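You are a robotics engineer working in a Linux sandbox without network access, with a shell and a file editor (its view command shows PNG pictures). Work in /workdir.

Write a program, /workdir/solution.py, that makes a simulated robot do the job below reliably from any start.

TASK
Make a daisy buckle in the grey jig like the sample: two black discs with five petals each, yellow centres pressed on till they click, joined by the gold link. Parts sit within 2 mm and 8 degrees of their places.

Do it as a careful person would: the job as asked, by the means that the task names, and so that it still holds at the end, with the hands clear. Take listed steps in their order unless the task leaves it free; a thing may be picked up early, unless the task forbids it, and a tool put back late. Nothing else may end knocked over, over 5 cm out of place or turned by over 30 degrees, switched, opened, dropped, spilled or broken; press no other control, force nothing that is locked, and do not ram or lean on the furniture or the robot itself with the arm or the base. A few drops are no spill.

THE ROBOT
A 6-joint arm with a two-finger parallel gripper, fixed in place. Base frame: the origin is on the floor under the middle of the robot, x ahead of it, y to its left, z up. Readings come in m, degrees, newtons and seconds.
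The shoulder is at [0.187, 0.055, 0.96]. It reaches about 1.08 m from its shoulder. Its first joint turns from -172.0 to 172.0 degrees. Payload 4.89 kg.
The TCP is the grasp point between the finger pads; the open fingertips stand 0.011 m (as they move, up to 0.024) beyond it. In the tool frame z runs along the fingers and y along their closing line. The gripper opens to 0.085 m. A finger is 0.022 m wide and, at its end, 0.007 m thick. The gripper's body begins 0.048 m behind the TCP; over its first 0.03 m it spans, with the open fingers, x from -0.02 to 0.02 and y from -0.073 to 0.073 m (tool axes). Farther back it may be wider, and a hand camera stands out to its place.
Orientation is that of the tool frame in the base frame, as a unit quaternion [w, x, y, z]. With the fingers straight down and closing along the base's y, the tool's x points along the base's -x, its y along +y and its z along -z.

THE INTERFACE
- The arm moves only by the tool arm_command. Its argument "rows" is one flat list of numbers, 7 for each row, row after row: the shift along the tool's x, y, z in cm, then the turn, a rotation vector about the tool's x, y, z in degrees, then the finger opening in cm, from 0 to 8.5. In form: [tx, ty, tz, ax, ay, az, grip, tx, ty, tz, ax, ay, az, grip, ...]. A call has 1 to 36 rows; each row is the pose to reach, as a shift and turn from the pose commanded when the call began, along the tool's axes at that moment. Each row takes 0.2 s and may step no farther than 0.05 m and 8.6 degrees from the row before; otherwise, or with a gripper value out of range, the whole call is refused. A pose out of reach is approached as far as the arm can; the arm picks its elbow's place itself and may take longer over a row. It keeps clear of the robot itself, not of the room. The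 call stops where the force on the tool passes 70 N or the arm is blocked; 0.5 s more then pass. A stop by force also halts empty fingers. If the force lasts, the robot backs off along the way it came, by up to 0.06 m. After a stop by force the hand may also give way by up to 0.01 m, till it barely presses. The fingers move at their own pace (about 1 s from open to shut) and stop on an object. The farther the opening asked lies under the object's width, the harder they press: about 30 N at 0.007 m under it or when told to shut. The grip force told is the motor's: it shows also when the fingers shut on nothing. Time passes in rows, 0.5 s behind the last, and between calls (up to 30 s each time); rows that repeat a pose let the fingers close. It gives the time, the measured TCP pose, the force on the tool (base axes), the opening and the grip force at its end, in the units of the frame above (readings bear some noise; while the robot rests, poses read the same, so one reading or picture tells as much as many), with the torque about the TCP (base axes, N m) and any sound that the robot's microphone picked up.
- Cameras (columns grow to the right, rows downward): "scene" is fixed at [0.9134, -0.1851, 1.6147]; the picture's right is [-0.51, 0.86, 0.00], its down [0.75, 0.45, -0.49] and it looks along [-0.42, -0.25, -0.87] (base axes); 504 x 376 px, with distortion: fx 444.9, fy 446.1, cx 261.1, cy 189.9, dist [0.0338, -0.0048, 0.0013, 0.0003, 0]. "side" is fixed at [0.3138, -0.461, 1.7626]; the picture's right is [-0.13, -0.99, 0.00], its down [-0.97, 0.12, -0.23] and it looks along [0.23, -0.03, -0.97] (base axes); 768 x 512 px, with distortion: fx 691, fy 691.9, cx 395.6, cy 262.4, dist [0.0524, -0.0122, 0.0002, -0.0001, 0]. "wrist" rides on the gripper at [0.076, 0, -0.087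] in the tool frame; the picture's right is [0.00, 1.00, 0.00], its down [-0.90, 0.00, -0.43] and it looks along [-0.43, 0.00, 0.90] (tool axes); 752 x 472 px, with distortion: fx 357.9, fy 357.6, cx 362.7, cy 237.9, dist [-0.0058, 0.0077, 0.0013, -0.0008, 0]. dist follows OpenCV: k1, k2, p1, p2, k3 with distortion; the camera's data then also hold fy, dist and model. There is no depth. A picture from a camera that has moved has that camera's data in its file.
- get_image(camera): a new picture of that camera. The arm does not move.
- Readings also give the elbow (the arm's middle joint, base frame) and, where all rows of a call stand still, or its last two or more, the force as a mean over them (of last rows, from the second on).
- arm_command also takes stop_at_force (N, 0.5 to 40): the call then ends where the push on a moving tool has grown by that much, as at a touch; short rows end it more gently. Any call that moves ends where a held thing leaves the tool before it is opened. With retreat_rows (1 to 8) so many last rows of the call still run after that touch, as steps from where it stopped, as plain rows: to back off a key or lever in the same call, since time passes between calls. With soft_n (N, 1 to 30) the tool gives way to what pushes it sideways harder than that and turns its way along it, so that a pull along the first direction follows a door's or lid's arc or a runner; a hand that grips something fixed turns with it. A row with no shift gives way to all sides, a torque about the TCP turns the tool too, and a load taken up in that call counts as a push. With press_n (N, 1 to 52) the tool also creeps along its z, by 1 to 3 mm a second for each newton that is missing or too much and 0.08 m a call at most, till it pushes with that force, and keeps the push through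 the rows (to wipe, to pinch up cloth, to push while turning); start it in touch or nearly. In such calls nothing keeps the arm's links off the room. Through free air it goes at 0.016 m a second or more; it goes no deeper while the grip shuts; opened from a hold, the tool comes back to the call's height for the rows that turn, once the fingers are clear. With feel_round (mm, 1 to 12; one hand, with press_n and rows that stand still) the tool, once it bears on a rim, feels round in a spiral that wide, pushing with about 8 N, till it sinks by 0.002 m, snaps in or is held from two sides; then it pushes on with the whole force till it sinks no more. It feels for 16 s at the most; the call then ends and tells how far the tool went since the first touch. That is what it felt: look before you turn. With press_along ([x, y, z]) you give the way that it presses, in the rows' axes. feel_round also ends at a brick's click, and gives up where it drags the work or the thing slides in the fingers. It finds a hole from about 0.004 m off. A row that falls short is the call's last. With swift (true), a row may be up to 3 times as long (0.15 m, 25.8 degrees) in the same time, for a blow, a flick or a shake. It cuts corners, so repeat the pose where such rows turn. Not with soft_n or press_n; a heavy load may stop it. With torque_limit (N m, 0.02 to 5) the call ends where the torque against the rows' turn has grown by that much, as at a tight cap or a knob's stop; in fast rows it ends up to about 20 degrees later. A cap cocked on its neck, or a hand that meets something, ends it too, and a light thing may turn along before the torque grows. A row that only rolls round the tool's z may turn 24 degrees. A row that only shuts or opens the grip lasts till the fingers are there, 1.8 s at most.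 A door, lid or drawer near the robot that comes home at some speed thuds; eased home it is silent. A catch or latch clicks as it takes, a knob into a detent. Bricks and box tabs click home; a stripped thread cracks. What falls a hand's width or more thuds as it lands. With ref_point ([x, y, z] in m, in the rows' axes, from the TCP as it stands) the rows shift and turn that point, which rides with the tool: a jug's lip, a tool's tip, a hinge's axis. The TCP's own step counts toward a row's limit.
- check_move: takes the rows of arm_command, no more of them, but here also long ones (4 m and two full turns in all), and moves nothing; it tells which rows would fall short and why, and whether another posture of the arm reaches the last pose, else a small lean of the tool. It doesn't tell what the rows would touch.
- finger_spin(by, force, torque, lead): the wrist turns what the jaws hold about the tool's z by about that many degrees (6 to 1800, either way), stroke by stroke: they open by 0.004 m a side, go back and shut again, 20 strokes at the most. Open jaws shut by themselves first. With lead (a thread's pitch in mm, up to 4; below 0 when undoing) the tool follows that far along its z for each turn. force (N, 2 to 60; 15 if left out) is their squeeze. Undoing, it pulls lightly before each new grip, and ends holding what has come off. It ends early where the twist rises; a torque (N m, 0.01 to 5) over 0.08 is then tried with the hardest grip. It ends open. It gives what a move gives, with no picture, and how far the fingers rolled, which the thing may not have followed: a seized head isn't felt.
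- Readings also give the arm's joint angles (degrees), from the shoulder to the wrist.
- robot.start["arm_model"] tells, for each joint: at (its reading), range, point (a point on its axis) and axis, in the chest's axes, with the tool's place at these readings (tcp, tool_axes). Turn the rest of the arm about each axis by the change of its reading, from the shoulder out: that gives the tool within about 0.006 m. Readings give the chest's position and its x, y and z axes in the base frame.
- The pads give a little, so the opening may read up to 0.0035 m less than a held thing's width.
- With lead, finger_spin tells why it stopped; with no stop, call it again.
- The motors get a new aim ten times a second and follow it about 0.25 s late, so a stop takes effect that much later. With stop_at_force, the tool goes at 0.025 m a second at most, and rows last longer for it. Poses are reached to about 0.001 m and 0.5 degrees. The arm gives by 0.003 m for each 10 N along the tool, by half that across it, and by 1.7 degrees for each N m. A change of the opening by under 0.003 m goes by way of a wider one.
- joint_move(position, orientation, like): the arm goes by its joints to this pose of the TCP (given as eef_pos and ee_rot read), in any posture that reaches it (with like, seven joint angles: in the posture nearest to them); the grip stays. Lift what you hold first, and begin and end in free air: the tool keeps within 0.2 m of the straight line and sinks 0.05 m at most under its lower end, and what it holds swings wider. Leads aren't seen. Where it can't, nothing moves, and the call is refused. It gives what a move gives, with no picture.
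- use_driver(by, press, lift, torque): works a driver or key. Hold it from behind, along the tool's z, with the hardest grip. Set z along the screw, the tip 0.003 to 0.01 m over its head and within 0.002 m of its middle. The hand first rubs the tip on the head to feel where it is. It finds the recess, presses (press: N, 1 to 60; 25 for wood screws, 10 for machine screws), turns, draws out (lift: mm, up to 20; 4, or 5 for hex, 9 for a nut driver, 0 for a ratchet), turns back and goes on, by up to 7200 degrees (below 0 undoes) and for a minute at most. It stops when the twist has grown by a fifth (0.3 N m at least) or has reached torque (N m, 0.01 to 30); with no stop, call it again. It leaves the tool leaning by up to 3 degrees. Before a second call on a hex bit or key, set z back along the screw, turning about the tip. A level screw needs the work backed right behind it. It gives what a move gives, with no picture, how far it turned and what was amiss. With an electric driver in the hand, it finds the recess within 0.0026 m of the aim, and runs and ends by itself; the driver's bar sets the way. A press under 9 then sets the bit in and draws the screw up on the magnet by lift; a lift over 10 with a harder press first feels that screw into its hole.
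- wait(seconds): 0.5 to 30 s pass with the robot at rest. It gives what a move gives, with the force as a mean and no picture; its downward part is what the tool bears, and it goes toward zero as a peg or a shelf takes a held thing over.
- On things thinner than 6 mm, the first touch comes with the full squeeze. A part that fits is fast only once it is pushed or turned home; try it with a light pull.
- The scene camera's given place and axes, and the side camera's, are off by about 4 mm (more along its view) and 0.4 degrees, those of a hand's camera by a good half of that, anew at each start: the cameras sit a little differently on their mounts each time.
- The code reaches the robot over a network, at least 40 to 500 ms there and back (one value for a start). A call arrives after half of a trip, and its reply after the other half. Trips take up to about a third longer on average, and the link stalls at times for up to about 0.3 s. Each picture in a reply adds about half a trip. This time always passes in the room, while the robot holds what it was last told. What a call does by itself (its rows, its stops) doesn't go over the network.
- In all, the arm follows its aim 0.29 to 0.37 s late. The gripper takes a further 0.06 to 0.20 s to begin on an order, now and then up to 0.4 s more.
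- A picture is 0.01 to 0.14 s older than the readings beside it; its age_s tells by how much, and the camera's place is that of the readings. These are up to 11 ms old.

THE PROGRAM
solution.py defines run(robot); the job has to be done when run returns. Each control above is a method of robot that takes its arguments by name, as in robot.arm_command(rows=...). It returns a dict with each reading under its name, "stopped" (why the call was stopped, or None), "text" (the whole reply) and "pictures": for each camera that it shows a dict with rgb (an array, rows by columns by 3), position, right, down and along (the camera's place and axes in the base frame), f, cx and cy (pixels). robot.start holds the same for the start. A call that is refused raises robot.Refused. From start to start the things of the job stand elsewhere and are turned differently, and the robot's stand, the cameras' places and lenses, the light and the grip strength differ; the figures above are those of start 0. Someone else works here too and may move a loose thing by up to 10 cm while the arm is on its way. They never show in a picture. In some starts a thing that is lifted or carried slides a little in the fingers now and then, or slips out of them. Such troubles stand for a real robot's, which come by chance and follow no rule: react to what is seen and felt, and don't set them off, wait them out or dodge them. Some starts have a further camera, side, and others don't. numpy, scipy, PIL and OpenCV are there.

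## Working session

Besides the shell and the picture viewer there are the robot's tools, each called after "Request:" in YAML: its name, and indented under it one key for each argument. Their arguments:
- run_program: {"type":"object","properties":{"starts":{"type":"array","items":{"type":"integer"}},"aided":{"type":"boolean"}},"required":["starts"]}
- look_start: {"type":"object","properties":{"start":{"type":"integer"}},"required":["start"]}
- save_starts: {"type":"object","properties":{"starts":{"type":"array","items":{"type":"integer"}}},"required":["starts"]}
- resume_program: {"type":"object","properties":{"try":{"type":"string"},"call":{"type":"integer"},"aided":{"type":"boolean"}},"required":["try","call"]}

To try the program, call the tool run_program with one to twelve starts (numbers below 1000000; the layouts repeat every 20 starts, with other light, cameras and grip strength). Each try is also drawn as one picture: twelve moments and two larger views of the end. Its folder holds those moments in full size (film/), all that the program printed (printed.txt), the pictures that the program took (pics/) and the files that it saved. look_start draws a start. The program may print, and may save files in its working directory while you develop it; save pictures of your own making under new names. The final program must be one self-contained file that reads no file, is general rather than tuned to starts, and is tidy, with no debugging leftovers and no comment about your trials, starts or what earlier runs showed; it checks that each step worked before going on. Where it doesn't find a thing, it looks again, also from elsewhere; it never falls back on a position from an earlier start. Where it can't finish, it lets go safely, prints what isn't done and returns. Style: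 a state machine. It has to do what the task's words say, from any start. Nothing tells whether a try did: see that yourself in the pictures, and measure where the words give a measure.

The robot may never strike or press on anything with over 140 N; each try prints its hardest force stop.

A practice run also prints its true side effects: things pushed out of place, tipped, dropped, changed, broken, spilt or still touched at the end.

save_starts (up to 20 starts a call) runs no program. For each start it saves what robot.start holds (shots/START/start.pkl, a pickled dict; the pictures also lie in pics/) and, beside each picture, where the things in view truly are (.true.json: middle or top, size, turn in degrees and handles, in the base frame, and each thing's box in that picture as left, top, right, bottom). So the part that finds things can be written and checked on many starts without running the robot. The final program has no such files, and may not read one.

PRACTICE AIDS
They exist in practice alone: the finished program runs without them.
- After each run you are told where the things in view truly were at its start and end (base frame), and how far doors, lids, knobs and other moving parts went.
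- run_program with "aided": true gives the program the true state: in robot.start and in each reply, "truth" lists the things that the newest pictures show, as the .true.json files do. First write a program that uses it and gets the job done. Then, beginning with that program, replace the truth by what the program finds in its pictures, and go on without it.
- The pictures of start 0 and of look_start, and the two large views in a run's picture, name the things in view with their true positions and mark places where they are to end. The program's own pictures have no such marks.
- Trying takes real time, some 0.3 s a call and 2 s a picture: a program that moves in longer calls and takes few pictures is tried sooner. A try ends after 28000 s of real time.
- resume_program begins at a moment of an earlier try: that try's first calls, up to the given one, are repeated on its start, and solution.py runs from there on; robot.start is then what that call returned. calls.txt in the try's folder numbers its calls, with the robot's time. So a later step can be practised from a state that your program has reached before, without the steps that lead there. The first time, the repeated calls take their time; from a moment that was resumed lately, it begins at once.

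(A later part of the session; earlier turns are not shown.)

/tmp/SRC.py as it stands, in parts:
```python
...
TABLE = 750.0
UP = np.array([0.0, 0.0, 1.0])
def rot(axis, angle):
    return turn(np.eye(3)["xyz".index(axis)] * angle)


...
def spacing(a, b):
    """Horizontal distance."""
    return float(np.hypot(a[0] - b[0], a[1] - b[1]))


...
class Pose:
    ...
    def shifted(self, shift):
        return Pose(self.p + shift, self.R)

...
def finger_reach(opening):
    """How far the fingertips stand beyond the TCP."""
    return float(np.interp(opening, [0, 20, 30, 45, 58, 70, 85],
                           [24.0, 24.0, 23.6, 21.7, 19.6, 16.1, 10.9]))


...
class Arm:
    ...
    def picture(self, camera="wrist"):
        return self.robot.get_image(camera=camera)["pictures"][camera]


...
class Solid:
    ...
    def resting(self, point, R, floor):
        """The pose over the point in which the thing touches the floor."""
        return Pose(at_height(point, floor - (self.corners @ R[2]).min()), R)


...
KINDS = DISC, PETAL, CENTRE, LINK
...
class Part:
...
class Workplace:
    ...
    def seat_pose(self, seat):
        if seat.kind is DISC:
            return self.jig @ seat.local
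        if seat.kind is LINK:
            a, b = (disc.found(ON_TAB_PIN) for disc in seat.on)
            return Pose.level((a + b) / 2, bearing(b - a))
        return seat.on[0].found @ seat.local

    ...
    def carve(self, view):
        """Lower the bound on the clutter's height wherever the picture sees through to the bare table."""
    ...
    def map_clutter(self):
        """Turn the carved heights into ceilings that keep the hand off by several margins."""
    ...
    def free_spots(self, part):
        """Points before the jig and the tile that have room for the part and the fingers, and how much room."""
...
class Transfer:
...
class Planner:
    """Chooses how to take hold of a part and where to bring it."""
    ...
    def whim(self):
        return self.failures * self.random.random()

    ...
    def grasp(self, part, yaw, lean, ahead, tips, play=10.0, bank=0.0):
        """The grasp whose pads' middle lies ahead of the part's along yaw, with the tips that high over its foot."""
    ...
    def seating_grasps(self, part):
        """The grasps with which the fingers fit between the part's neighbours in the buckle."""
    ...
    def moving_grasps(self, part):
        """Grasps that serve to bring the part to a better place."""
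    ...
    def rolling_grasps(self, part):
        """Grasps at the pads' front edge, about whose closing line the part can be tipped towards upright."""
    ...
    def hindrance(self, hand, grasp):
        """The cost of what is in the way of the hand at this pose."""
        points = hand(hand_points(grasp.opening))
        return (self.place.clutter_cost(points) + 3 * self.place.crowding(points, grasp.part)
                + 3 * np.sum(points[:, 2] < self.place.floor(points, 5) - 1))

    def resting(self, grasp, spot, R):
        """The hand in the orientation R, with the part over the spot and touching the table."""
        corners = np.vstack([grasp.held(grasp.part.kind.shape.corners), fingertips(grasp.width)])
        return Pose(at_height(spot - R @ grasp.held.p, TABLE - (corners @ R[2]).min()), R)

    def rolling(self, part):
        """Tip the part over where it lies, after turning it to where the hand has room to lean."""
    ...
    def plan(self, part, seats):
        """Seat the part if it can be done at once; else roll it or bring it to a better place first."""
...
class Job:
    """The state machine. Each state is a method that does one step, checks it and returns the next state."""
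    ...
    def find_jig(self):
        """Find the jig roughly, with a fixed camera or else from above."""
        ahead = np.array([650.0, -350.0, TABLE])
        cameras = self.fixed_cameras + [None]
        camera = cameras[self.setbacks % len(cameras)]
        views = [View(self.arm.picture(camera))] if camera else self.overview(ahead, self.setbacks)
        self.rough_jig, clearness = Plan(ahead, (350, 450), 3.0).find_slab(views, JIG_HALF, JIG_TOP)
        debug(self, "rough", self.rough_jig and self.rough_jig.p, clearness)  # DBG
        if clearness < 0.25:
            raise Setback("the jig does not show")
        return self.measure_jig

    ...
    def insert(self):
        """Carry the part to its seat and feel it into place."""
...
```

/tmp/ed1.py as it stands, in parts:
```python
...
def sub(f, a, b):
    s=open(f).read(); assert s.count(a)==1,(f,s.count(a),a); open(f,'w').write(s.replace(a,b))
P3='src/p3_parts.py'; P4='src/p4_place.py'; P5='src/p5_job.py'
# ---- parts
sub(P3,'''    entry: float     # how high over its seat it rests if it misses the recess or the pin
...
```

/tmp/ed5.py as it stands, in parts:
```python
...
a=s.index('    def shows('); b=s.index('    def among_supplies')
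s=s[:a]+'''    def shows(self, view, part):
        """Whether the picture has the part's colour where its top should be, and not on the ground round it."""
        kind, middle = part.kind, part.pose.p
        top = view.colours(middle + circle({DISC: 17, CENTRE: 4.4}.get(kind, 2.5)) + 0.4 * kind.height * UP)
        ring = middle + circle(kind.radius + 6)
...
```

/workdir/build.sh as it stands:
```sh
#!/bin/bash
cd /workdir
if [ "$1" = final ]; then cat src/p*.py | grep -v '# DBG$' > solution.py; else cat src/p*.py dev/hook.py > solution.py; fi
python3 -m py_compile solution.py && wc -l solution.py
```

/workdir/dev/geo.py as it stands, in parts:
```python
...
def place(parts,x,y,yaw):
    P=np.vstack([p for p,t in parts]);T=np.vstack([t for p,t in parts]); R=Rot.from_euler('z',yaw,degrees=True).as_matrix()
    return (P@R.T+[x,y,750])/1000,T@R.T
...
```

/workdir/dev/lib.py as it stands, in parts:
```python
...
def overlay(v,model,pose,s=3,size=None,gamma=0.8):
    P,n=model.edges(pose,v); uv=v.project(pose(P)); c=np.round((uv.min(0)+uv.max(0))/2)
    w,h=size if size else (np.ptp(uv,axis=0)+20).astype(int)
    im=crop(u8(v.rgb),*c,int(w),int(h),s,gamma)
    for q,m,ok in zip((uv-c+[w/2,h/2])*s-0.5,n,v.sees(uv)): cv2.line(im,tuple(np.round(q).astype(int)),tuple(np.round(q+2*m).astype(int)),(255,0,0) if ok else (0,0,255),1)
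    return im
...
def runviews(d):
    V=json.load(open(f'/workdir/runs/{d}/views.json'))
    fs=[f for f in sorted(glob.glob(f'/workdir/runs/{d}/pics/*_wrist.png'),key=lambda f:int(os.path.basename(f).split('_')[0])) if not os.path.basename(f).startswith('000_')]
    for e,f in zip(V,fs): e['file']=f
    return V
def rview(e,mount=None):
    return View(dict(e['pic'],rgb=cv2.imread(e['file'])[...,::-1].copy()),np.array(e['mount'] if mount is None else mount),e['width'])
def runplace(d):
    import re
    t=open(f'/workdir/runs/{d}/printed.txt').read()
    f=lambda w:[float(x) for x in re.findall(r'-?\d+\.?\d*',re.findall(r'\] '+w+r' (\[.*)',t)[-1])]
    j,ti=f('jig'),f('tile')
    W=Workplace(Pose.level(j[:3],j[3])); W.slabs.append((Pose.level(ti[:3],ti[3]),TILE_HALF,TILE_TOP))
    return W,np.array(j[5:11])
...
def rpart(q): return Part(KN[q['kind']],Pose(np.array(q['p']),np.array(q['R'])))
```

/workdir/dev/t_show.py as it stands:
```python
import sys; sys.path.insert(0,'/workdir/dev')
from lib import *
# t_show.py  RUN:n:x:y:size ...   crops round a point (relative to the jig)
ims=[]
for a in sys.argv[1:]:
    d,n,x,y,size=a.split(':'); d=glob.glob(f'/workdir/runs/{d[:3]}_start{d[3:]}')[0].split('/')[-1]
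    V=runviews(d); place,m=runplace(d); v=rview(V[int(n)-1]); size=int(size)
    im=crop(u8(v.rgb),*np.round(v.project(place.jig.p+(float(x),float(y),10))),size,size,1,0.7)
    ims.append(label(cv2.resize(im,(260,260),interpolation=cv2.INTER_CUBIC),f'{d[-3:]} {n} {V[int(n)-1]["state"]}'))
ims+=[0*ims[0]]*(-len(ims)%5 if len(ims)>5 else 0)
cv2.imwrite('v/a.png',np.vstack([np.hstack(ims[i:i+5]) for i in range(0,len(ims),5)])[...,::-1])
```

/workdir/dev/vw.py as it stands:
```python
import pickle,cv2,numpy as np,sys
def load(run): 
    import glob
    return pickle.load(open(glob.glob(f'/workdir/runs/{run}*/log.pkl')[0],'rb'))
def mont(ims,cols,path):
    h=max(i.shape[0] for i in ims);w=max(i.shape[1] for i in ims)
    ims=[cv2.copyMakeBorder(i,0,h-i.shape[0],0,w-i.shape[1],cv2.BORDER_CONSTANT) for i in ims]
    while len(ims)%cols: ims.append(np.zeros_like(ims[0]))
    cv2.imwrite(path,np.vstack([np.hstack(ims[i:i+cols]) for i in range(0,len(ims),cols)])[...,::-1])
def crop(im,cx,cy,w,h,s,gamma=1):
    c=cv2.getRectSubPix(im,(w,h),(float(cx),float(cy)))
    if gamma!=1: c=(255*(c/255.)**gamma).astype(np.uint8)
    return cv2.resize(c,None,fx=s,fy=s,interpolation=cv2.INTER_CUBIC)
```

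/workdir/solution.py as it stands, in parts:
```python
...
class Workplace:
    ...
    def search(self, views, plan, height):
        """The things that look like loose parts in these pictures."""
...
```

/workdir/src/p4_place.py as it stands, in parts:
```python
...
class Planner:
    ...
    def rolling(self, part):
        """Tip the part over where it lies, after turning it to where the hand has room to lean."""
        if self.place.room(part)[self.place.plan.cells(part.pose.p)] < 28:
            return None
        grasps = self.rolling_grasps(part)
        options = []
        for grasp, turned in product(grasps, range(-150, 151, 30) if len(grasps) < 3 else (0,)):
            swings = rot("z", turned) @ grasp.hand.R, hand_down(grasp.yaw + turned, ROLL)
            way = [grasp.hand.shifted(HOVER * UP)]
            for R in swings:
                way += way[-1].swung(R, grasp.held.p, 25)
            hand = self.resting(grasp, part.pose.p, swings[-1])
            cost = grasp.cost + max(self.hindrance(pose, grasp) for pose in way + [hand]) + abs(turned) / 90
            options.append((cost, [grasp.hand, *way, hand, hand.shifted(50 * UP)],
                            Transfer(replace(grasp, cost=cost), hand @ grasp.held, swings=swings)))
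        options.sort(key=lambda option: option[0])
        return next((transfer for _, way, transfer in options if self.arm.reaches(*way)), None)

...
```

View /workdir/v/a.png

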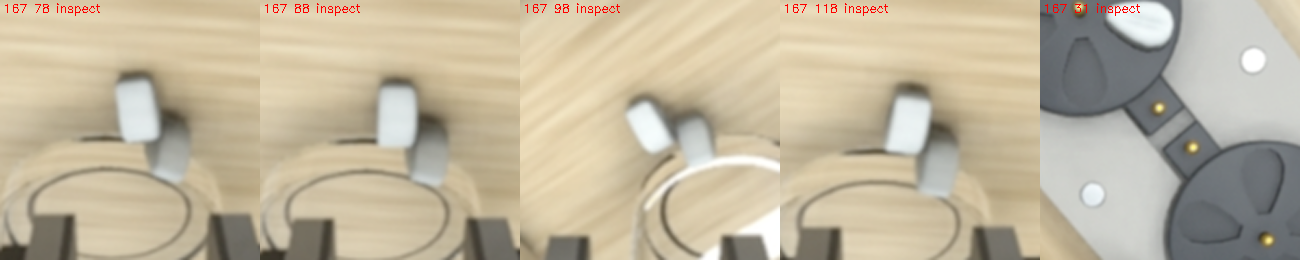

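```bash
cd /workdir && cat > dev/t_end.py <<'E'
import sys; sys.path.insert(0,'/workdir/dev')
from lib import *
d='022_start167'; V=runviews(d); place,m=runplace(d); ims=[]
for n in (78,88,98,118,136,156):
    e=V[n-1]; v=rview(e); q=rpart(e['parts'][0])
    print(n,'cam',v.camera.p-place.jig.p,'part',q.pose.p-place.jig.p)
    ims.append(overlay(v,q.kind.shape,q.pose,4,(64,64)))
cv2.imwrite('v/a.png',np.hstack(ims)[...,::-1])
E
python3 dev/t_end.py
```

```text
78 cam [-52.79 -94.72 143.1 ] part [ 98.58 -76.7    9.19]
88 cam [-51.5  -95.11 142.82] part [101.27 -76.32   9.19]
98 cam [-18.55  18.98 208.38] part [105.28 -78.12   9.19]
118 cam [-47.22 -98.01 143.5 ] part [110.27 -77.55   5.04]
136 cam [-47.34 -99.47 143.21] part [110.33 -77.83   5.04]
156 cam [-47.36 -97.57 142.4 ] part [107.49 -78.67   9.19]
```

View /workdir/v/a.png

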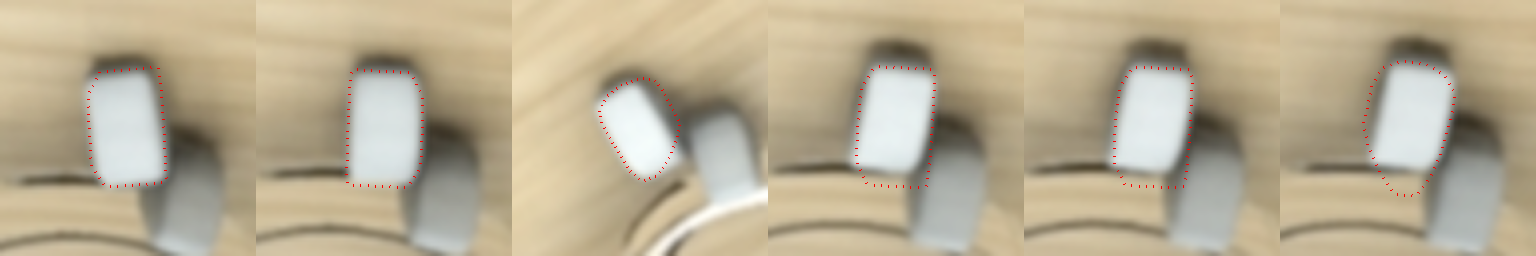

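```bash
cd /workdir && cat > dev/t_lies.py <<'E'
import sys; sys.path.insert(0,'/workdir/dev')
from lib import *
from collections import Counter
class Rb: Refused=KeyError
debug=lambda *a:None
rng=np.random.default_rng(1)
C={}
for d in sys.argv[1:]:
    d=glob.glob(f'/workdir/runs/{d[:3]}_start{d[3:]}')[0].split('/')[-1]
    V=runviews(d); W,m=runplace(d)
    r=Rb(); r.start=pickle.load(open(f"/workdir/shots/{int(d.split('start')[-1])%20}/start.pkl",'rb')); r.start.setdefault('stopped',None); r.start.setdefault('pictures',{})
    job=Job(r); A=job.arm
    for e in V:
        if e['state']=='measure_jig': W.carve(rview(e,m))
    W.map_clutter(); PL=Planner(A,W)
    for k in KINDS:
        for s in W.seats:
            s.filled=KINDS.index(s.kind)<KINDS.index(k)
            if s.filled: s.found=W.seat_pose(s)
        for lie,Rs in k.rests.items():
            for R in Rs:
                for it in range(2):
                    q=Part(k,k.shape.resting(W.jig.p,R,TABLE),lie,0.9,True,True)
                    spots,rooms=W.free_spots(q); sh=A.kinematics.points[0]
                    spot=spots[np.argmin([abs(spacing(s,sh)-620)/60+max(0,65-r)/12+rng.random() for s,r in zip(spots,rooms)])]
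                    q.pose=k.shape.resting(spot,rot('z',rng.uniform(0,360))@R,TABLE)
                    try:
                        tr=PL.plan(q,[s for s in W.seats if s.kind is k]); o=('seat' if tr.seat else 'roll' if tr.swings else 'DOWN')+f' {tr.grasp.cost:.1f}'
                        if o.startswith('DOWN') and lie!='upright': o+=f'(roll {PL.rolling(q) and PL.rolling(q).grasp.cost:.1f})'
                    except Setback: o='FAIL'
                    C.setdefault((k.name,lie),[]).append(o)
for k,v in C.items(): print(k,', '.join(v))
E
time python3 dev/t_lies.py 022160 022167
```

```text
('disc', 'upright') seat 0.0, seat 0.0, seat 0.0, seat 0.0
('petal', 'upright') seat 0.0, seat 0.0, seat 0.8, seat 0.0
('petal', 'flipped') roll 1.0, roll 1.9, roll 0.9, roll 0.9
('petal', 'end') roll 1.3, roll 1.0, roll 1.1, roll 1.7
('petal', 'side') DOWN 0.0(roll 47.5), DOWN 0.0(roll 46.8), DOWN 0.0(roll 46.8), DOWN 0.0(roll 46.8), DOWN 0.0(roll 46.4), DOWN 0.0(roll 47.1), DOWN 0.0(roll 46.4), DOWN 0.0(roll 46.4)
('centre', 'upright') seat 0.0, seat 0.0, seat 0.0, seat 0.0
('centre', 'flipped') roll 0.9, roll 0.9, roll 0.9, roll 0.9
('centre', 'side') roll 3.4, roll 2.7, roll 2.8, roll 3.1
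('link', 'upright') seat 0.0, seat 0.0, seat 0.0, seat 0.0
('link', 'side') roll 1.5, roll 1.1, roll 1.7, roll 1.0
('link', 'end') roll 1.4, roll 1.7, roll 1.0, roll 1.3
real	0m52.613s
user	0m51.002s
sys	0m0.359s
```

```bash
cd /workdir && cat > dev/t_bite.py <<'E'
import sys; sys.path.insert(0,'/workdir/dev')
from lib import *
W,m=runplace('022_start160'); 
for e in runviews('022_start160')[:13]: W.carve(rview(e,m))
W.map_clutter(); PL=Planner(None,W)
def bites(g):
    part=g.part; R=g.hand.R; corners=part.pose(part.kind.shape.corners); across=(corners-part.pose.p)@R[:,1]
    end=g.hand(finger_reach(g.width)*UP); out=[]
    for t in (0.3,0.7,1,1.5,2):
        out.append([round(c[:,2].max()-end[2],1) for c in (corners[across>across.max()-t],corners[across<across.min()+t])])
    return np.array(out).tolist(), round(end[2]-750,1)
for k in KINDS:
    for lie,Rs in k.rests.items():
        q=Part(k,k.shape.resting(W.jig.p+(-120,50,0),Rs[0],TABLE),lie,0.9,True,True)
        gs=PL.seating_grasps(q) if lie=='upright' else PL.rolling_grasps(q)
        print(k.name,lie,bites(gs[0]))
        g=min(PL.moving_grasps(q),key=lambda g:g.cost); print('    move',bites(g))
E
python3 dev/t_bite.py
```

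```text
disc upright ([[3.8, 3.8], [3.8, 3.8], [3.8, 3.8], [3.8, 3.8], [3.8, 3.8]], np.float64(4.2))
    move ([[6.5, 6.5], [6.5, 6.5], [6.5, 6.5], [6.5, 6.5], [6.5, 6.5]], np.float64(1.5))
petal upright ([[4.7, 4.7], [4.7, 4.7], [4.7, 4.7], [4.7, 4.7], [4.7, 4.7]], np.float64(3.5))
    move ([[6.7, 6.7], [6.7, 6.7], [6.7, 6.7], [6.7, 6.7], [6.7, 6.7]], np.float64(1.5))
petal flipped ([[7.4, 7.4], [7.4, 7.4], [7.4, 7.4], [7.4, 7.4], [7.4, 7.4]], np.float64(2.5))
    move ([[8.4, 8.4], [8.4, 8.4], [8.4, 8.4], [8.4, 8.4], [8.4, 8.4]], np.float64(1.5))
petal end ([[4.8, 4.8], [9.0, 9.0], [9.0, 9.0], [9.0, 9.0], [9.0, 9.0]], np.float64(0.5))
    move ([[3.8, 3.8], [8.0, 8.0], [8.0, 8.0], [8.0, 8.0], [8.0, 8.0]], np.float64(1.5))
petal side ([[0.8, 3.8], [0.8, 3.8], [0.8, 7.2], [0.8, 7.2], [0.8, 7.2]], np.float64(2.7))
    move ([[10.4, 8.0], [10.4, 8.0], [10.4, 8.0], [10.4, 8.0], [10.4, 10.4]], np.float64(1.5))
centre upright ([[3.3, 3.3], [3.3, 3.3], [3.3, 3.3], [3.3, 3.3], [3.3, 3.3]], np.float64(6.0))
    move ([[7.8, 7.8], [7.8, 7.8], [7.8, 7.8], [7.8, 7.8], [7.8, 7.8]], np.float64(1.5))
centre flipped ([[9.4, 9.4], [9.4, 9.4], [9.4, 9.4], [9.4, 9.4], [9.4, 9.4]], np.float64(2.5))
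    move ([[10.4, 10.4], [10.4, 10.4], [10.4, 10.4], [10.4, 10.4], [10.4, 10.4]], np.float64(1.5))
centre side ([[7.5, 7.5], [8.6, 8.6], [8.6, 8.6], [9.5, 9.5], [10.4, 10.4]], np.float64(0.5))
    move ([[11.3, 9.1], [11.3, 9.1], [11.3, 9.1], [11.3, 9.1], [11.3, 9.1]], np.float64(1.5))
link upright ([[6.8, 6.8], [6.8, 6.8], [6.8, 6.8], [6.8, 6.8], [6.8, 6.8]], np.float64(2.0))
    move ([[7.3, 7.3], [7.3, 7.3], [7.3, 7.3], [7.3, 7.3], [7.3, 7.3]], np.float64(1.5))
link side ([[12.3, 12.3], [12.3, 12.3], [12.3, 12.3], [12.3, 12.3], [12.3, 12.3]], np.float64(0.5))
    move ([[11.3, 11.3], [11.3, 11.3], [11.3, 11.3], [11.3, 11.3], [11.3, 11.3]], np.float64(1.5))
link end ([[25.4, 25.4], [25.4, 25.4], [25.4, 25.4], [25.4, 25.4], [25.4, 25.4]], np.float64(0.5))
    move ([[24.4, 24.4], [24.4, 24.4], [24.4, 24.4], [24.4, 24.4], [24.4, 24.4]], np.float64(1.5))
```

```bash
cd /workdir && python3 - <<'E'
exec(open('/tmp/ed1.py').read().split('# ---- parts')[0])
sub(P4,'''            hand = self.resting(grasp, part.pose.p, swings[-1])
            cost = grasp.cost + max(self.hindrance(pose, grasp) for pose in way + [hand]) + abs(turned) / 90
            options.append((cost, [grasp.hand, *way, hand, hand.shifted(50 * UP)],
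                            Transfer(replace(grasp, cost=cost), hand @ grasp.held, swings=swings)))
''','''            hand = self.resting(grasp, part.pose.p, swings[-1])
            way = [grasp.hand, *way, hand, hand.shifted(50 * UP)]
            cost = max(self.hindrance(pose, grasp) for pose in way) + abs(turned) / 90 + self.whim()
            options.append((cost, way, Transfer(replace(grasp, cost=cost), hand @ grasp.held, swings=swings)))
''')
E
time python3 dev/t_lies.py 022160 022167 022193
```

```text
('disc', 'upright') seat 0.0, seat 0.0, seat 0.0, seat 0.0, seat 0.0, seat 0.0
('petal', 'upright') seat 0.0, seat 0.0, seat 0.8, seat 0.0, seat 0.0, seat 0.0
('petal', 'flipped') roll 0.1, roll 1.0, roll 0.0, roll 0.0, roll 0.0, roll 0.3
('petal', 'end') roll 0.3, roll 0.0, roll 0.1, roll 0.7, roll 0.6, roll 0.1
('petal', 'side') roll 1.1, roll 0.4, roll 0.3, roll 0.4, roll 0.0, roll 0.7, roll 0.0, roll 0.0, roll 0.7, roll 0.0, roll 0.2, roll 0.4
('centre', 'upright') seat 0.0, seat 0.0, seat 0.0, seat 0.0, seat 0.0, seat 0.0
('centre', 'flipped') roll 0.0, roll 0.0, roll 0.0, roll 0.0, roll 0.0, roll 0.0
('centre', 'side') roll 0.7, roll 0.0, roll 0.1, roll 0.3, roll 0.0, roll 0.4
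('link', 'upright') seat 0.0, seat 0.0, seat 0.0, seat 0.0, seat 0.0, seat 0.0
('link', 'side') roll 0.3, roll 0.1, roll 0.7, roll 0.0, roll 0.3, roll 0.7
('link', 'end') roll 0.4, roll 0.7, roll 0.0, roll 0.3, roll 0.0, roll 0.4
real	0m41.685s
user	0m40.959s
sys	0m0.584s
```

```bash
cd /workdir && for s in 170 172 195 193 197 188; do python3 dev/brief.py 022_start$s | grep -v 'p side 0\.[789].*>.*down l0 c0 w10' | cut -c1-230; done
```

```text
== 022_start170 66
14: d upri 0.96 (-1,-150)y-74 | seat l0 c0 w58 pre 0.82/0.18 g57.3 !! the disc sits askew in the fingers SURVEY
25: d upri 0.95 (-11,-148)y-56 | seat l0 c1 w58 pre 0.83/0.40 g57.2 !! a move was stopped: the held thing left the tool; SURVEY [stray d 0.63 1,43]
36: d upri 0.69 (0,43)y-91 | down l0 c0 w58 pre 0.46/1.15 g57.9
40: p end 0.42 (3,79)y-1 NOSHOW
45: d upri 0.95 (8,408)y-120 | seat l0 c0 w58 pre 0.84/0.32 g57.2 [DROP disc [ -2.6  -22.69  34.3 ]] !! the disc is not between the fingers SURVEY [stray d 0.42 -4,-24]
56: d upri 0.69 (-3,-24)y88 | down l0 c0 w58 pre 0.58/0.59 g58.1
76: p upri 0.95 (-126,7)y70 | seat l0 c0 w12 pre 0.72/0.18 g11.8 [DROP petal [  9.41 -27.    48.43]] !! the petal is not between the fingers SURVEY [stray p 0.56 31,24]
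87: p side 0.83 (30,22)y-149 | down l0 c5 w10 pre 0.84/0.44 g10.0
99: p upri 0.93 (-137,212)y32 | down l-12 c4 w12 pre 0.65/0.31 g12.3
109: p upri 0.94 (-61,142)y-84 | seat l0 c0 w12 pre 0.54/0.37 g12.2 [DROP petal [ -0.67 -40.69  40.68]] !! the petal is not between the fingers SURVEY [stray p 0.74 -11,-27]
120: p flip 0.55 (-11,-27)y57 | down l0 c2 w18 pre 0.49/0.98 g18.0
132: p side 0.85 (-135,56)y2 >0.85 y2 m+0+1 | down l0 c1 w10 pre 0.79/0.58 g9.8
212: p side 0.82 (-136,56)y95 >0.82 y95 m+0+1 | down l0 c1 w10 pre 0.77/0.17 g10.0
236: p side 0.91 (-136,56)y-51 >0.91 y-51 m+0+1 | down l0 c1 w10 pre 0.86/0.62 g10.1
252: p side 0.84 (-136,56)y162 >0.84 y162 m+0+1 | down l0 c1 w10 pre 0.82/0.95 g10.0
264: p side 0.87 (-136,56)y-108 >0.87 y-108 m+0+1 | down l0 c1 w10 pre 0.80/0.30 g9.7
272: p side 0.85 (-136,56)y163 >0.85 y163 m+0+1 | down l0 c1 w10 pre 0.84/0.88 g10.0
284: p side 0.82 (-136,56)y134 >0.82 y134 m+0+1 | down l0 c1 w10 pre 0.79/0.69 g10.0
300: p side 0.89 (-136,56)y-79 [END setbacks 5 transfers 63 pictures 301] [Traceback (most recent call last):]
== 022_start172 71
26: p upri 0.96 (-103,73)y107 | seat l0 c0 w12 pre 0.63/0.18 g12.0 hand 0.1,-0.3,1 s0.89 feel 2.0 2.4 2.6 2.1 -0.2
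34: p upri 0.94 (-74,25)y-168 | seat l0 c0 w12 pre 0.65/0.13 g11.9 [DROP petal [ 20.77 -17.25  38.57]] !! the petal is not between the fingers SURVEY
49: p side 0.85 (84,-18)y10 >0.85 y9 m+0+1 | down l0 c2 w10 pre 0.79/0.82 g9.9
== 022_start195 72
14: d upri 0.97 (-125,-72)y-43 | seat l0 c0 w58 pre 0.84/0.33 g57.4 [DROP disc [ 0.58 56.74 32.7 ]] !! the disc is not between the fingers SURVEY [stray d 0.58 0,57]
25: d upri 0.94 (1,57)y-89 | down l0 c1 w58 pre 0.85/0.34 g58.1
29: p end 0.27 (-25,19)y-137 NOSHOW
30: p side 0.52 (-33,79)y-0 NOSHOW
31: p side 0.50 (37,76)y-91 NOSHOW
48: p upri 0.95 (68,321)y87 | seat l0 c3 w12 pre 0.64/0.42 g12.1 [DROP petal [ 4.98 41.61 48.39]] !! the petal is not between the fingers SURVEY
59: p side 0.88 (-35,111)y-166 >0.88 y-166 m+0+1 | down l0 c1 w10 pre 0.84/0.31 g10.1
119: p side 0.88 (-23,408)y18 >0.88 y18 m+0+1 | down l0 c1 w10 pre 0.87/0.61 g10.1
131: p side 0.86 (-23,424)y80 >0.86 y80 m+0+1 | down l0 c1 w10 pre 0.66/0.31 g10.0
155: p side 0.82 (-23,409)y141 >0.82 y141 m+0+1 | down l0 c1 w10 pre 0.79/0.27 g10.0
163: p side 0.82 (-23,409)y-130 >0.81 y-130 m+0+1 | down l0 c1 w10 pre 0.85/0.38 g10.1
167: p side 0.90 (-23,424)y-40 >0.90 y-40 m+0+1 | down l0 c1 w10 pre 0.84/0.34 g10.0
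179: p side 0.84 (-24,408)y22 >0.83 y-158 m+1+0 | down l0 c1 w10 pre 0.80/0.45 g9.8
199: p side 0.85 (-24,408)y-97 >0.85 y-97 m+0+1 | down l0 c1 w10 pre 0.75/0.62 g10.0
219: p side 0.88 (-23,408)y-35 >0.88 y-35 m+0+1 | down l0 c1 w10 pre 0.84/0.58 g10.2
299: p side 0.89 (-23,408)y90 [END setbacks 2 transfers 67 pictures 301] [Traceback (most recent call last):]
== 022_start193 71
14: d upri 0.94 (-83,-165)y95 | seat l0 c0 w58 pre 0.82/0.60 g57.2 [DROP disc [-8.96 23.06 40.7 ]] !! the disc is not between the fingers SURVEY [stray d 0.65 -9,23]
25: d upri 0.97 (-10,22)y-89 | down l0 c0 w58 pre 0.87/0.28 g57.6
== 022_start197 70
18: d upri 0.95 (-124,-133)y-67 | seat l0 c0 w58 pre 0.76/0.27 g57.1 [DROP disc [  4.33 -26.36  38.5 ]] !! the disc is not between the fingers SURVEY [stray d 0.42 -3,-27]
29: d upri 0.63 (-2,-25)y-131 | down l0 c0 w58 pre 0.36/1.32 g58.3
45: p upri 0.95 (-10,419)y-107 | seat l0 c0 w12 pre 0.78/0.71 g12.0 [DROP petal [ 14.7  -48.02  38.72]] !! the petal is not between the fingers SURVEY
56: p upri 0.92 (-107,132)y161 | seat l0 c0 w12 pre 0.68/0.16 g12.2 hand 0.3,0.5,0 s0.93 feel 1.8 1.9 1.8 1.6 1.9 2.7 2.0 2.4 2.0 2.7 1.6 2.1 2.1 2.0 2.5 2.6 1.9 2.6 2.5 2.5 2.0 !! the petal does not go into its place
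64: p side 0.74 (57,-97)y81 | down l0 c1 w10 pre 0.83/1.07 g10.1
== 022_start188 69
14: d upri 0.19 (-6,-144)y12 NOSHOW
28: d upri 0.96 (59,-130)y-85 | seat l-8 c3 w58 pre 0.87/0.68 g57.3 [DROP disc [ -5.29 -33.45  40.11]] !! the disc is not between the fingers SURVEY [stray d 0.68 5,-35]
39: d upri 0.89 (5,-35)y101 | down l0 c0 w58 pre 0.50/0.25 g57.8
63: p upri 0.96 (-52,243)y3 | seat l0 c0 w12 pre 0.59/0.08 g12.1 [DROP petal [ 13.2  -16.22  41.43]] !! the petal is not between the fingers SURVEY
74: p flip 0.95 (-153,283)y150 | down l0 c0 w12 pre 0.61/0.45 g11.9
76: p flip 0.96 (9,392)y0 | roll l-9 c2 w18 pre 0.73/0.23 g18.3
78: p side 0.88 (6,390)y-2 >0.88 y-2 m+0+1 | down l0 c1 w10 pre 0.89/0.56 g10.2
82: p side 0.83 (8,392)y-4 >0.82 y177 m+1+0 | down l0 c1 w10 pre 0.84/0.65 g9.8
94: p side 0.83 (8,393)y119 >0.83 y119 m+0+1 | down l0 c1 w10 pre 0.74/0.71 g9.8
98: p side 0.84 (8,392)y59 >0.84 y59 m+0+1 | down l0 c1 w10 pre 0.85/0.68 g10.0
106: p side 0.87 (8,393)y-61 >0.87 y-61 m+0+1 | down l0 c1 w10 pre 0.87/0.32 g10.2
118: p side 0.86 (8,392)y88 >0.86 y89 m+0+1 | down l0 c1 w10 pre 0.84/0.78 g10.0
122: p side 0.83 (8,392)y-4 >0.83 y177 m+1+0 | down l0 c1 w10 pre 0.84/0.74 g9.8
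134: p side 0.86 (8,392)y-124 >0.86 y-124 m+0+1 | down l0 c1 w10 pre 0.83/0.58 g10.0
146: p side 0.85 (8,392)y87 >0.85 y87 m+0+1 | down l0 c1 w10 pre 0.82/0.47 g10.0
150: p side 0.80 (8,392)y148 >0.80 y148 m+0+1 | down l0 c1 w10 pre 0.80/0.67 g10.0
154: p side 0.83 (8,392)y148 >0.83 y148 m+0+1 | down l0 c1 w10 pre 0.86/0.49 g10.1
182: p side 0.86 (8,392)y-61 >0.86 y-61 m+0+1 | down l0 c1 w10 pre 0.83/0.50 g10.1
186: p side 0.87 (8,392)y59 >0.87 y59 m+0+1 | down l0 c1 w10 pre 0.70/0.27 g9.9
194: p side 0.84 (8,408)y150 >0.83 y150 m+0+1 | down l0 c1 w10 pre 0.82/0.72 g9.9
206: p side 0.88 (8,407)y-1 >0.88 y-1 m+0+1 | down l0 c1 w10 pre 0.84/0.42 g10.1
234: p side 0.89 (8,392)y0 >0.89 y0 m+0+1 | down l0 c1 w10 pre 0.86/0.44 g9.8
238: p side 0.90 (8,392)y-90 >0.90 y-90 m+0+1 | down l0 c1 w10 pre 0.88/1.46 g10.1
250: p side 0.87 (8,392)y-29 >0.87 y-29 m+0+1 | down l0 c1 w10 pre 0.88/0.96 g10.0
254: p side 0.90 (8,392)y-0 >0.90 y-0 m+0+1 | down l0 c1 w10 pre 0.82/0.59 g9.8
274: p side 0.89 (8,392)y-30 >0.89 y-30 m+0+1 | down l0 c1 w10 pre 0.83/0.27 g10.0
282: p side 0.90 (8,392)y1 >0.90 y1 m+0+1 | down l0 c1 w10 pre 0.89/0.79 g9.9
```

```bash
cd /workdir && grep -n -A32 '^\[56\] inspect' runs/022_start197/printed.txt | cut -c1-170; grep -A27 '^\[14\] inspect' runs/022_start160/printed.txt | cut -c1-170
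```

```text
77:[56] inspect True petal upright 0.92 [-106.98  131.57   11.  ] yaw 161 mark 1.0
78-[56] plan seat lean 0 cost 0.43 w 11.68 21.68 yaw 161.50 to [ 698.58 -382.22  791.7 ] 55.09
79-[57] pre seen 1.00 d 0.16 shows True petal upright 0.68 [-107.13  131.61   11.  ] yaw 163 mark 1.0
80-[57] grip 12.20 want 11.68 err [ 0.32 -0.05 -0.4 ] [-0.3 -0.1  0.5]
81-[58] hand seen 0.56 d [0.33 0.45 0.  ] yaw 0.4 w 12.2 petal upright 0.93 [  9.3  -28.9   33.41] yaw 56 mark 1.0
82-[58] feel petal [0. 0. 0.] from [-0.47  0.15  3.91] to [-0.52 -0.13  1.81] 1
83-[58] feel petal [0.8 0.  0. ] from [0.89 0.12 3.81] to [0.67 0.09 1.91] 1
84-[58] feel petal [-0.8  0.   0. ] from [-1.24  0.21  4.11] to [-0.94  0.3   1.81] 1
85-[58] feel petal [0.  0.8 0. ] from [-0.26  0.9   3.91] to [-0.58  0.41  1.62] 1
86-[58] feel petal [-0.  -0.8  0. ] from [ 0.43 -0.44  4.11] to [ 0.24 -0.34  1.91] 1
87-[58] feel petal [0.9 0.9 0. ] from [0.88 2.06 4.11] to [0.86 1.92 2.71] 1
88-[58] feel petal [-0.9 -0.9  0. ] from [-0.97 -0.7   3.61] to [-0.75 -0.66  2.01] 1
89-[58] feel petal [-0.9  0.9  0. ] from [-1.13  1.27  4.01] to [-1.18  0.99  2.41] 1
90-[58] feel petal [ 0.9 -0.9  0. ] from [0.68 0.19 4.62] to [ 0.34 -0.14  2.01] 1
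91-[58] feel petal [0.4 0.4 2.5] from [0.36 1.09 3.92] to [0.3  1.17 2.72] 1
92-[58] feel petal [-0.4 -0.4  2.5] from [-1.08  1.06  3.92] to [-0.9  -0.1   1.62] 1
93-[58] feel petal [-0.4  0.4 -2.5] from [-0.81  0.6   4.12] to [-0.83  0.1   2.12] 1
94-[58] feel petal [ 0.4 -0.4 -2.5] from [0.49 0.66 4.32] to [0.44 0.38 2.12] 1
95-[58] feel petal [1.7 0.  0. ] from [1.38 0.98 4.02] to [0.93 0.06 2.02] 1
96-[58] feel petal [-1.7  0.   0. ] from [-2.22  0.9   4.12] to [-2.39  0.79  2.52] 1
97-[58] feel petal [0.  1.7 0. ] from [-0.16  1.97  3.62] to [-0.33  1.86  2.62] 1
98-[58] feel petal [-0.  -1.7  0. ] from [-1.18 -1.29  3.62] to [-0.51 -1.2   1.92] 1
99-[58] feel petal [0.3 0.  4.5] from [0.41 0.03 4.32] to [ 0.19 -0.    2.62] 1
100-[58] feel petal [-0.3  0.   4.5] from [-0.8   0.89  3.62] to [-0.88  0.84  2.52] 1
101-[58] feel petal [ 0.   0.3 -4.5] from [-0.35  0.57  3.92] to [-0.35  0.57  2.52] 1
102-[58] feel petal [-0.  -0.3 -4.5] from [ 0.61 -0.1   3.52] to [ 0.11 -0.08  2.02] 1
103-Setback: the petal does not go into its place
104-[58] STATE recover
105-[58] STATE set_down
106-[58] down 1 [ 0.31 -0.29 -0.11] 12.20
107-  seats d:0.81/0.9/1 p:0.96/0.3/0
108-[59] travel at 95
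109-[60] inspect True petal upright 0.95 [-38.74 231.19  11.  ] yaw 3 mark 1.0
[14] inspect True disc upright 0.97 [-101.44 -121.94    4.  ] yaw -16 mark 0.0
[14] plan seat lean 0 cost 0.00 w 57.92 67.92 yaw 142.28 to [ 634.96 -416.88  781.81] 68.03
[15] pre seen 1.00 d 0.50 shows True disc upright 0.92 [-101.32 -122.43    4.  ] yaw -16 mark 0.0
[15] grip 57.90 want 57.92 err [0.16 0.33 0.39] [ 0.2 -0.8  0.2]
[16] hand seen 0.82 d [0.57 0.   0.  ] yaw 2.9 w 57.7 disc upright 0.55 [ 0.51 41.78 26.3 ] yaw -87 mark 0.0
[16] feel disc [0. 0. 0.] from [0.29 0.35 4.6 ] to [0.51 0.32 4.4 ] 1
[16] feel disc [0.8 0.  0. ] from [ 0.48 -0.75  4.5 ] to [ 0.21 -0.78  3.2 ] 1
[16] feel disc [-0.8  0.   0. ] from [-0.23 -0.34  5.  ] to [ 0.07 -0.14  3.3 ] 1
[16] feel disc [0.  0.8 0. ] from [0.15 0.23 4.4 ] to [0.32 0.31 3.3 ] 1
[16] feel disc [-0.  -0.8  0. ] from [ 0.03 -0.87  5.  ] to [ 0.16 -1.02  4.9 ] 1
[16] feel disc [0.9 0.9 0. ] from [0.76 0.88 4.6 ] to [0.9  0.61 4.2 ] 1
[16] feel disc [-0.9 -0.9  0. ] from [-2.46 -1.58  5.1 ] to [-2.44 -1.81  4.6 ] 1
[16] feel disc [-0.9  0.9  0. ] from [-1.34 -0.11  4.6 ] to [-1.34 -0.01  4.5 ] 1
[16] feel disc [ 0.9 -0.9  0. ] from [ 0.89 -1.49  4.3 ] to [ 1.   -1.09  3.9 ] 1
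[16] feel disc [0.4 0.4 2.5] from [-0.34  0.49  4.8 ] to [-0.16  0.52  4.3 ] 1
[16] feel disc [-0.4 -0.4  2.5] from [-0.54 -1.41  4.3 ] to [-0.54 -1.21  4.3 ] 1
[16] feel disc [-0.4  0.4 -2.5] from [-0.24  0.08  4.2 ] to [-0.02  0.15  3.9 ] 1
[16] feel disc [ 0.4 -0.4 -2.5] from [ 0.46 -0.72  5.  ] to [ 0.46 -0.72  1.5 ] 1
[16] feel disc [1.7 0.  0. ] from [ 1.64 -1.    3.8 ] to [ 1.35 -0.94  1.7 ] 1
[16] feel disc [-1.7  0.   0. ] from [-0.89  0.01  6.3 ] to [-0.66 -0.27  4.4 ] 1
[16] feel disc [0.  1.7 0. ] from [0.18 0.65 4.6 ] to [0.09 0.61 4.5 ] 1
[16] feel disc [-0.  -1.7  0. ] from [ 0.71 -1.94  5.1 ] to [ 0.76 -1.95  5.1 ] 1
[16] feel disc [0.3 0.  4.5] from [ 0.12 -0.19  4.6 ] to [ 0.42 -0.49  2.9 ] 1
[16] feel disc [-0.3  0.   4.5] from [-0.34 -0.37  5.1 ] to [-0.14 -0.27  2.9 ] 1
[16] feel disc [ 0.   0.3 -4.5] from [ 0.65 -0.18  4.6 ] to [0.35 0.02 1.5 ] 1
[16] feel disc [-0.  -0.3 -4.5] from [-0.45 -0.48  4.6 ] to [-0.15 -0.18  3.8 ] 1
Setback: the disc does not go into its place
[16] STATE recover
```

```bash
cd /workdir && python3 dev/t_show.py 022197:57:-107:131:110 022197:58:9:-29:170 022197:59:0:-38:200 022160:16:0:42:300 022160:17:0:42:300; sed -n 109,135p runs/022_start197/printed.txt | cut -c1-170
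```

```text
[60] inspect True petal upright 0.95 [-38.74 231.19  11.  ] yaw 3 mark 1.0
[60] plan seat lean 0 cost 0.16 w 11.68 21.68 yaw 3.12 to [ 708.19 -409.12  791.7 ] -17.04
[61] pre seen 1.00 d 0.49 shows False petal upright 0.67 [-38.26 231.08  11.  ] yaw 3 mark 1.0
[61] grip 11.80 want 11.68 err [0.38 0.   0.  ] [ 0.3 -0.9  0.1]
[62] hand seen 0.52 d [-0.61  0.3  -0.  ] yaw -0.7 w 11.8 petal upright 0.96 [ 17.11 -47.51  33.08] yaw -18 mark 1.0
[62] feel petal [0. 0. 0.] from [-0.35  0.21  4.18] to [-0.17  0.16 -0.2 ] None
  seats d:0.77/1.2/1 p:0.96/0.3/1 p:0.96/0.3/0
[63] travel at 95
[64] inspect True petal side 0.74 [ 56.52 -97.23   5.04] yaw 81 mark 0.0
[64] plan down lean 0 cost 1.29 w 9.90 19.90 yaw 80.87 to [ 575.92 -465.63  775.5 ] 20.87
[64] travel at 95
[65] pre seen 1.00 d 1.07 shows True petal side 0.83 [ 56.45 -96.16   5.04] yaw 81 mark 0.0
[65] grip 10.10 want 9.90 err [ 0.36  0.87 -0.5 ] [-0.1  0.5 -0.3]
[65] STATE set_down
[65] down 1 [-0.03 -0.71  0.2 ] 10.10
[66] inspect True petal side 0.86 [-103.81 -104.06    5.04] yaw 21 mark 0.0
[68] again petal side 0.86 [-103.81 -104.07    5.04] yaw 22 mark 0.0
[68] again petal side 0.86 [-103.81 -104.07    5.04] yaw 22 mark 1.0
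[68] plan down lean 0 cost 0.00 w 9.90 19.90 yaw 21.51 to [ 580.59 -463.85  775.5 ] 21.51
[69] pre seen 1.00 d 0.28 shows True petal side 0.76 [-103.53 -104.08    5.04] yaw 21 mark 0.0
[69] grip 9.80 want 9.90 err [-0.18 -0.59  0.  ] [0.7 0.1 1.1]
[69] STATE set_down
[69] down 1 [ 0.47 -0.22  0.  ] 9.80
[70] inspect True petal side 0.86 [-104.12 -104.09    5.04] yaw 22 mark 0.0
[72] again petal side 0.86 [-104.12 -104.13    5.04] yaw 22 mark 0.0
[72] again petal side 0.86 [-104.12 -104.13    5.04] yaw 22 mark 1.0
[72] plan down lean 0 cost 0.00 w 9.90 19.90 yaw 22.38 to [ 580.56 -463.85  775.5 ] -7.62
```

View /workdir/v/a.png

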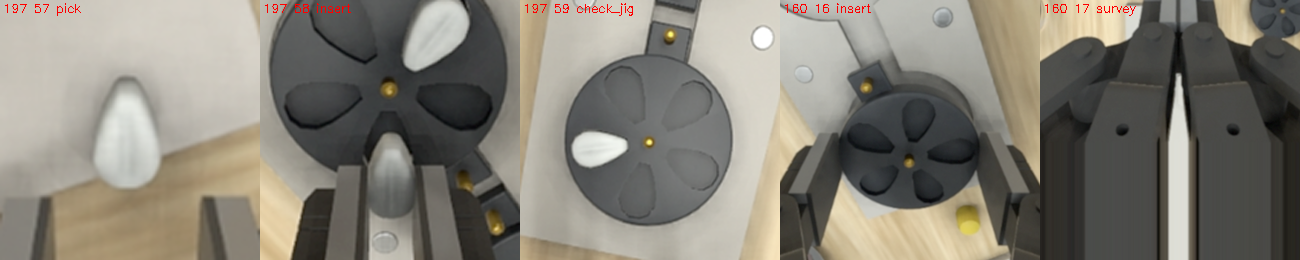

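```bash
cd /workdir && ./build.sh final && python3 - <<'E'
import ast,re,collections
src=open('solution.py').read(); t=ast.parse(src)
defs=set()
for n in ast.walk(t):
    if isinstance(n,(ast.FunctionDef,ast.ClassDef)): defs.add(n.name)
    if isinstance(n,ast.Name) and isinstance(n.ctx,ast.Store): defs.add(n.id)
    if isinstance(n,ast.Attribute) and isinstance(n.ctx,ast.Store): defs.add(n.attr)
    if isinstance(n,ast.alias): defs.add(n.asname or n.name)
    if isinstance(n,ast.arg): defs.add(n.arg)
loads=collections.Counter()
for n in ast.walk(t):
    if isinstance(n,ast.Name) and isinstance(n.ctx,ast.Load): loads[n.id]+=1
    if isinstance(n,ast.Attribute) and isinstance(n.ctx,ast.Load): loads[n.attr]+=1
print('unused',sorted(d for d in defs if not loads[d]))
attrs={n.attr for n in ast.walk(t) if isinstance(n,ast.Attribute) and isinstance(n.ctx,ast.Store)}
aload={n.attr for n in ast.walk(t) if isinstance(n,ast.Attribute) and isinstance(n.ctx,ast.Load)}
print('attrs never read',attrs-aload)
for c in ast.walk(t):
    if isinstance(c,ast.ClassDef):
        for b in c.body:
            if isinstance(b,ast.AnnAssign) and b.target.id not in aload: print('field',c.name,b.target.id)
for f in ast.walk(t):
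    if isinstance(f,ast.FunctionDef):
        st={n.id for n in ast.walk(f) if isinstance(n,ast.Name) and isinstance(n.ctx,ast.Store)}|{a.arg for a in f.args.args}
        ld={n.id for n in ast.walk(f) if isinstance(n,ast.Name) and isinstance(n.ctx,ast.Load)}
        if st-ld-{'_','self'}: print(f.name,st-ld-{'_','self'})
for i,l in enumerate(src.split('\n'),1):
    if len(l)>120: print('long',i,len(l))
    if re.search(r'debug|DBG|print\(',l): print(i,l)
E
```

```text
1621 solution.py
unused ['_', '__call__', '__matmul__']
attrs never read {'force'}
field Grasp lean
1208                 print("Setback:", setback)
long 1339 122
1615             print("Not done:", ", ".join(f"{missing.count(name)} x {name}" for name in dict.fromkeys(missing)))
1617             print("The buckle is assembled." if seats else "Not done: the jig was not found.")
```

```bash
cd /workdir && ls runs | tr '\n' ' ' | cut -c1-1500; echo; grep -h -i "heard" runs/0[01]*/printed.txt | sort | uniq -c | sort -rn | head; grep -l -i "link" runs/00*/printed.txt runs/01[0-4]*/printed.txt; grep -h -A4 "feel link" runs/019*/printed.txt | cut -c1-150 | head -30
```

```text
002_start8 003_start0 004_start0 005_start13 006_start0 007_start0 008_start0 009_start0 009_start4 009_start6 010_start0 010_start4 011_start0 011_start20 012_start0 012_start20 013_start20 014_start20 015_start2 015_start9 016_start11 016_start13 016_start14 016_start15 016_start16 016_start18 016_start19 016_start3 016_start5 016_start6 016_start7 016_start8 017_start21 017_start40 018_start100 018_start102 018_start108 018_start109 018_start113 018_start118 019_start122 019_start123 019_start128 019_start129 019_start131 019_start133 019_start134 019_start138 020_start143 020_start145 020_start148 020_start153 020_start155 020_start156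 020_start158 020_start159 021_start160 021_start161 021_start162 021_start164 021_start167 021_start170 021_start172 021_start177 022_start160 022_start167 022_start170 022_start172 022_start188 022_start193 022_start195 022_start197 

      1 heard: snap
      1 dict_keys(['stopped', 'text', 'time', 'eef_pos', 'ee_rot', 'force', 'ft_torque', 'gripper_width', 'gripper_force', 'joint angles', 'elbow', "joints allow a turn about the tool's z of", 'chest position', 'chest axes', 'heard', 'stopped in row 10', 'truth', 'pictures'])
runs/003_start0/printed.txt
runs/004_start0/printed.txt
runs/014_start20/printed.txt
[122] feel link [0 0] from [-0.18  0.18 10.2 ] to [-0.39 -0.11  0.4 ] None ['snap']
  seats l:0.88/0.6/0 d:0.74/0.4/1 p:0.96/0.6/1 p:0.96/0.1/0 p:0.95/0.7/1 p:0.95/0.5/0 p:0.93/0.5/0 c:0.96/0.3/0 d:0.76/0.2/1 p:0.96/0.5/0 p:0.93/0.4/0
[125] STATE finish
[125] STATE report
The buckle is assembled.
--
[88] feel link [0 0] from [-0.4   1.06  9.8 ] to [-0.81  0.9   0.2 ] 1 ['snap']
  seats l:0.91/0.8/0 d:0.73/0.5/2 p:0.96/0.6/0 p:0.96/0.6/1 p:0.92/0.4/1 p:0.96/0.2/0 p:0.97/0.8/1 c:0.92/0.4/0 d:0.71/0.8/1 p:0.96/0.8/1 p:0.93/0.3/0
[91] STATE finish
[91] STATE report
The buckle is assembled.
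--
[103] feel link [0 0] from [ 0.16  0.23 10.1 ] to [0.09 0.1  0.  ] 1 ['snap']
  seats l:0.94/0.2/0 d:0.82/0.3/1 p:0.97/0.3/2 p:0.95/0.8/1 p:0.96/0.7/3 p:0.97/0.3/1 p:0.95/0.1/0 c:0.96/0.2/0 d:0.81/0.7/1 p:0.98/0.5/1 p:0.94/0.6/0
[106] STATE finish
[106] STATE report
The buckle is assembled.
--
[81] feel link [0 0] from [ 0.26 -0.12  9.7 ] to [ 0.16 -0.12  0.2 ] None ['snap']
  seats l:0.90/0.8/0 d:0.69/1.1/1 p:0.96/0.1/0 p:0.95/0.3/1 p:0.96/0.3/2 p:0.94/0.4/1 p:0.98/0.2/1 c:0.88/0.1/0 d:0.79/1.2/0 p:0.96/0.4/1 p:0.95/0.3/1
[84] STATE finish
[84] STATE report
The buckle is assembled.
--
[109] feel link [0 0] from [-1.28  0.06  9.7 ] to [-0.78  0.1   0.4 ] 1 ['snap']
  seats l:0.93/0.9/0 d:0.81/0.3/1 p:0.97/0.3/1 p:0.96/0.6/2 p:0.96/0.2/2 p:0.97/0.8/1 p:0.94/0.6/1 c:0.92/0.1/0 d:0.82/0.5/2 p:0.97/0.6/1 p:0.95/0.4/2
[112] STATE finish
[112] STATE report
The buckle is assembled.
--
```

```bash
cd /workdir && grep -i -B1 -A6 "link" runs/014_start20/printed.txt | cut -c1-200 | tail -50; grep -n -i "link" runs/014_start20/solution.py | head -20; grep -h -B3 -A3 "heard" runs/021_start161/printed.txt | cut -c1-160 | tail -30
```

```text
chest axes: [[1.0, 0.0, 0.0], [0.0, 1.0, 0.0], [0.0, 0.0, 1.0]]
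[{'name': 'black buckle disc', 'centre': [0.635, -0.422, 0.767], 'size': [0.069, 0.058, 0.014], 'yaw': -90.0, 'tilt': 1, 'foot_top_z': [0.759, 0.775]}, {'name': 'black buckle disc', 'centre': [0.636, 
[230] feel centre [0 0] from [1.25 0.12 6.6 ] to [0.81 0.11 1.8 ] None
  seats d:0.80/0.8/0 p:0.96/0.1/1 p:0.96/0.6/1 p:0.95/0.7/0 p:0.96/0.5/1 p:0.95/0.5/1 c:0.94/0.3/0
[231] STATE press
heard snap
[231] press 0.10 [ 0.  -0.1  1.8] 1 True
  seats d:0.84/0.6/1 p:0.95/0.2/0 p:0.96/0.7/2 p:0.93/0.8/0 p:0.95/0.6/1 p:0.95/0.6/1 c:0.90/0.1/0
[232] STATE press
heard snap
[232] press -0.20 [-2.4  3.3 15. ] None True
  seats d:0.88/0.9/2 p:0.96/0.3/0 p:0.93/0.4/1 p:0.97/0.2/0 p:0.96/0.6/2 p:0.94/0.5/0 c:0.85/0.1/0
[234] inspect True link upright 0.77 [-109.57  -55.01    4.5 ] yaw -84 mark 1.0
```

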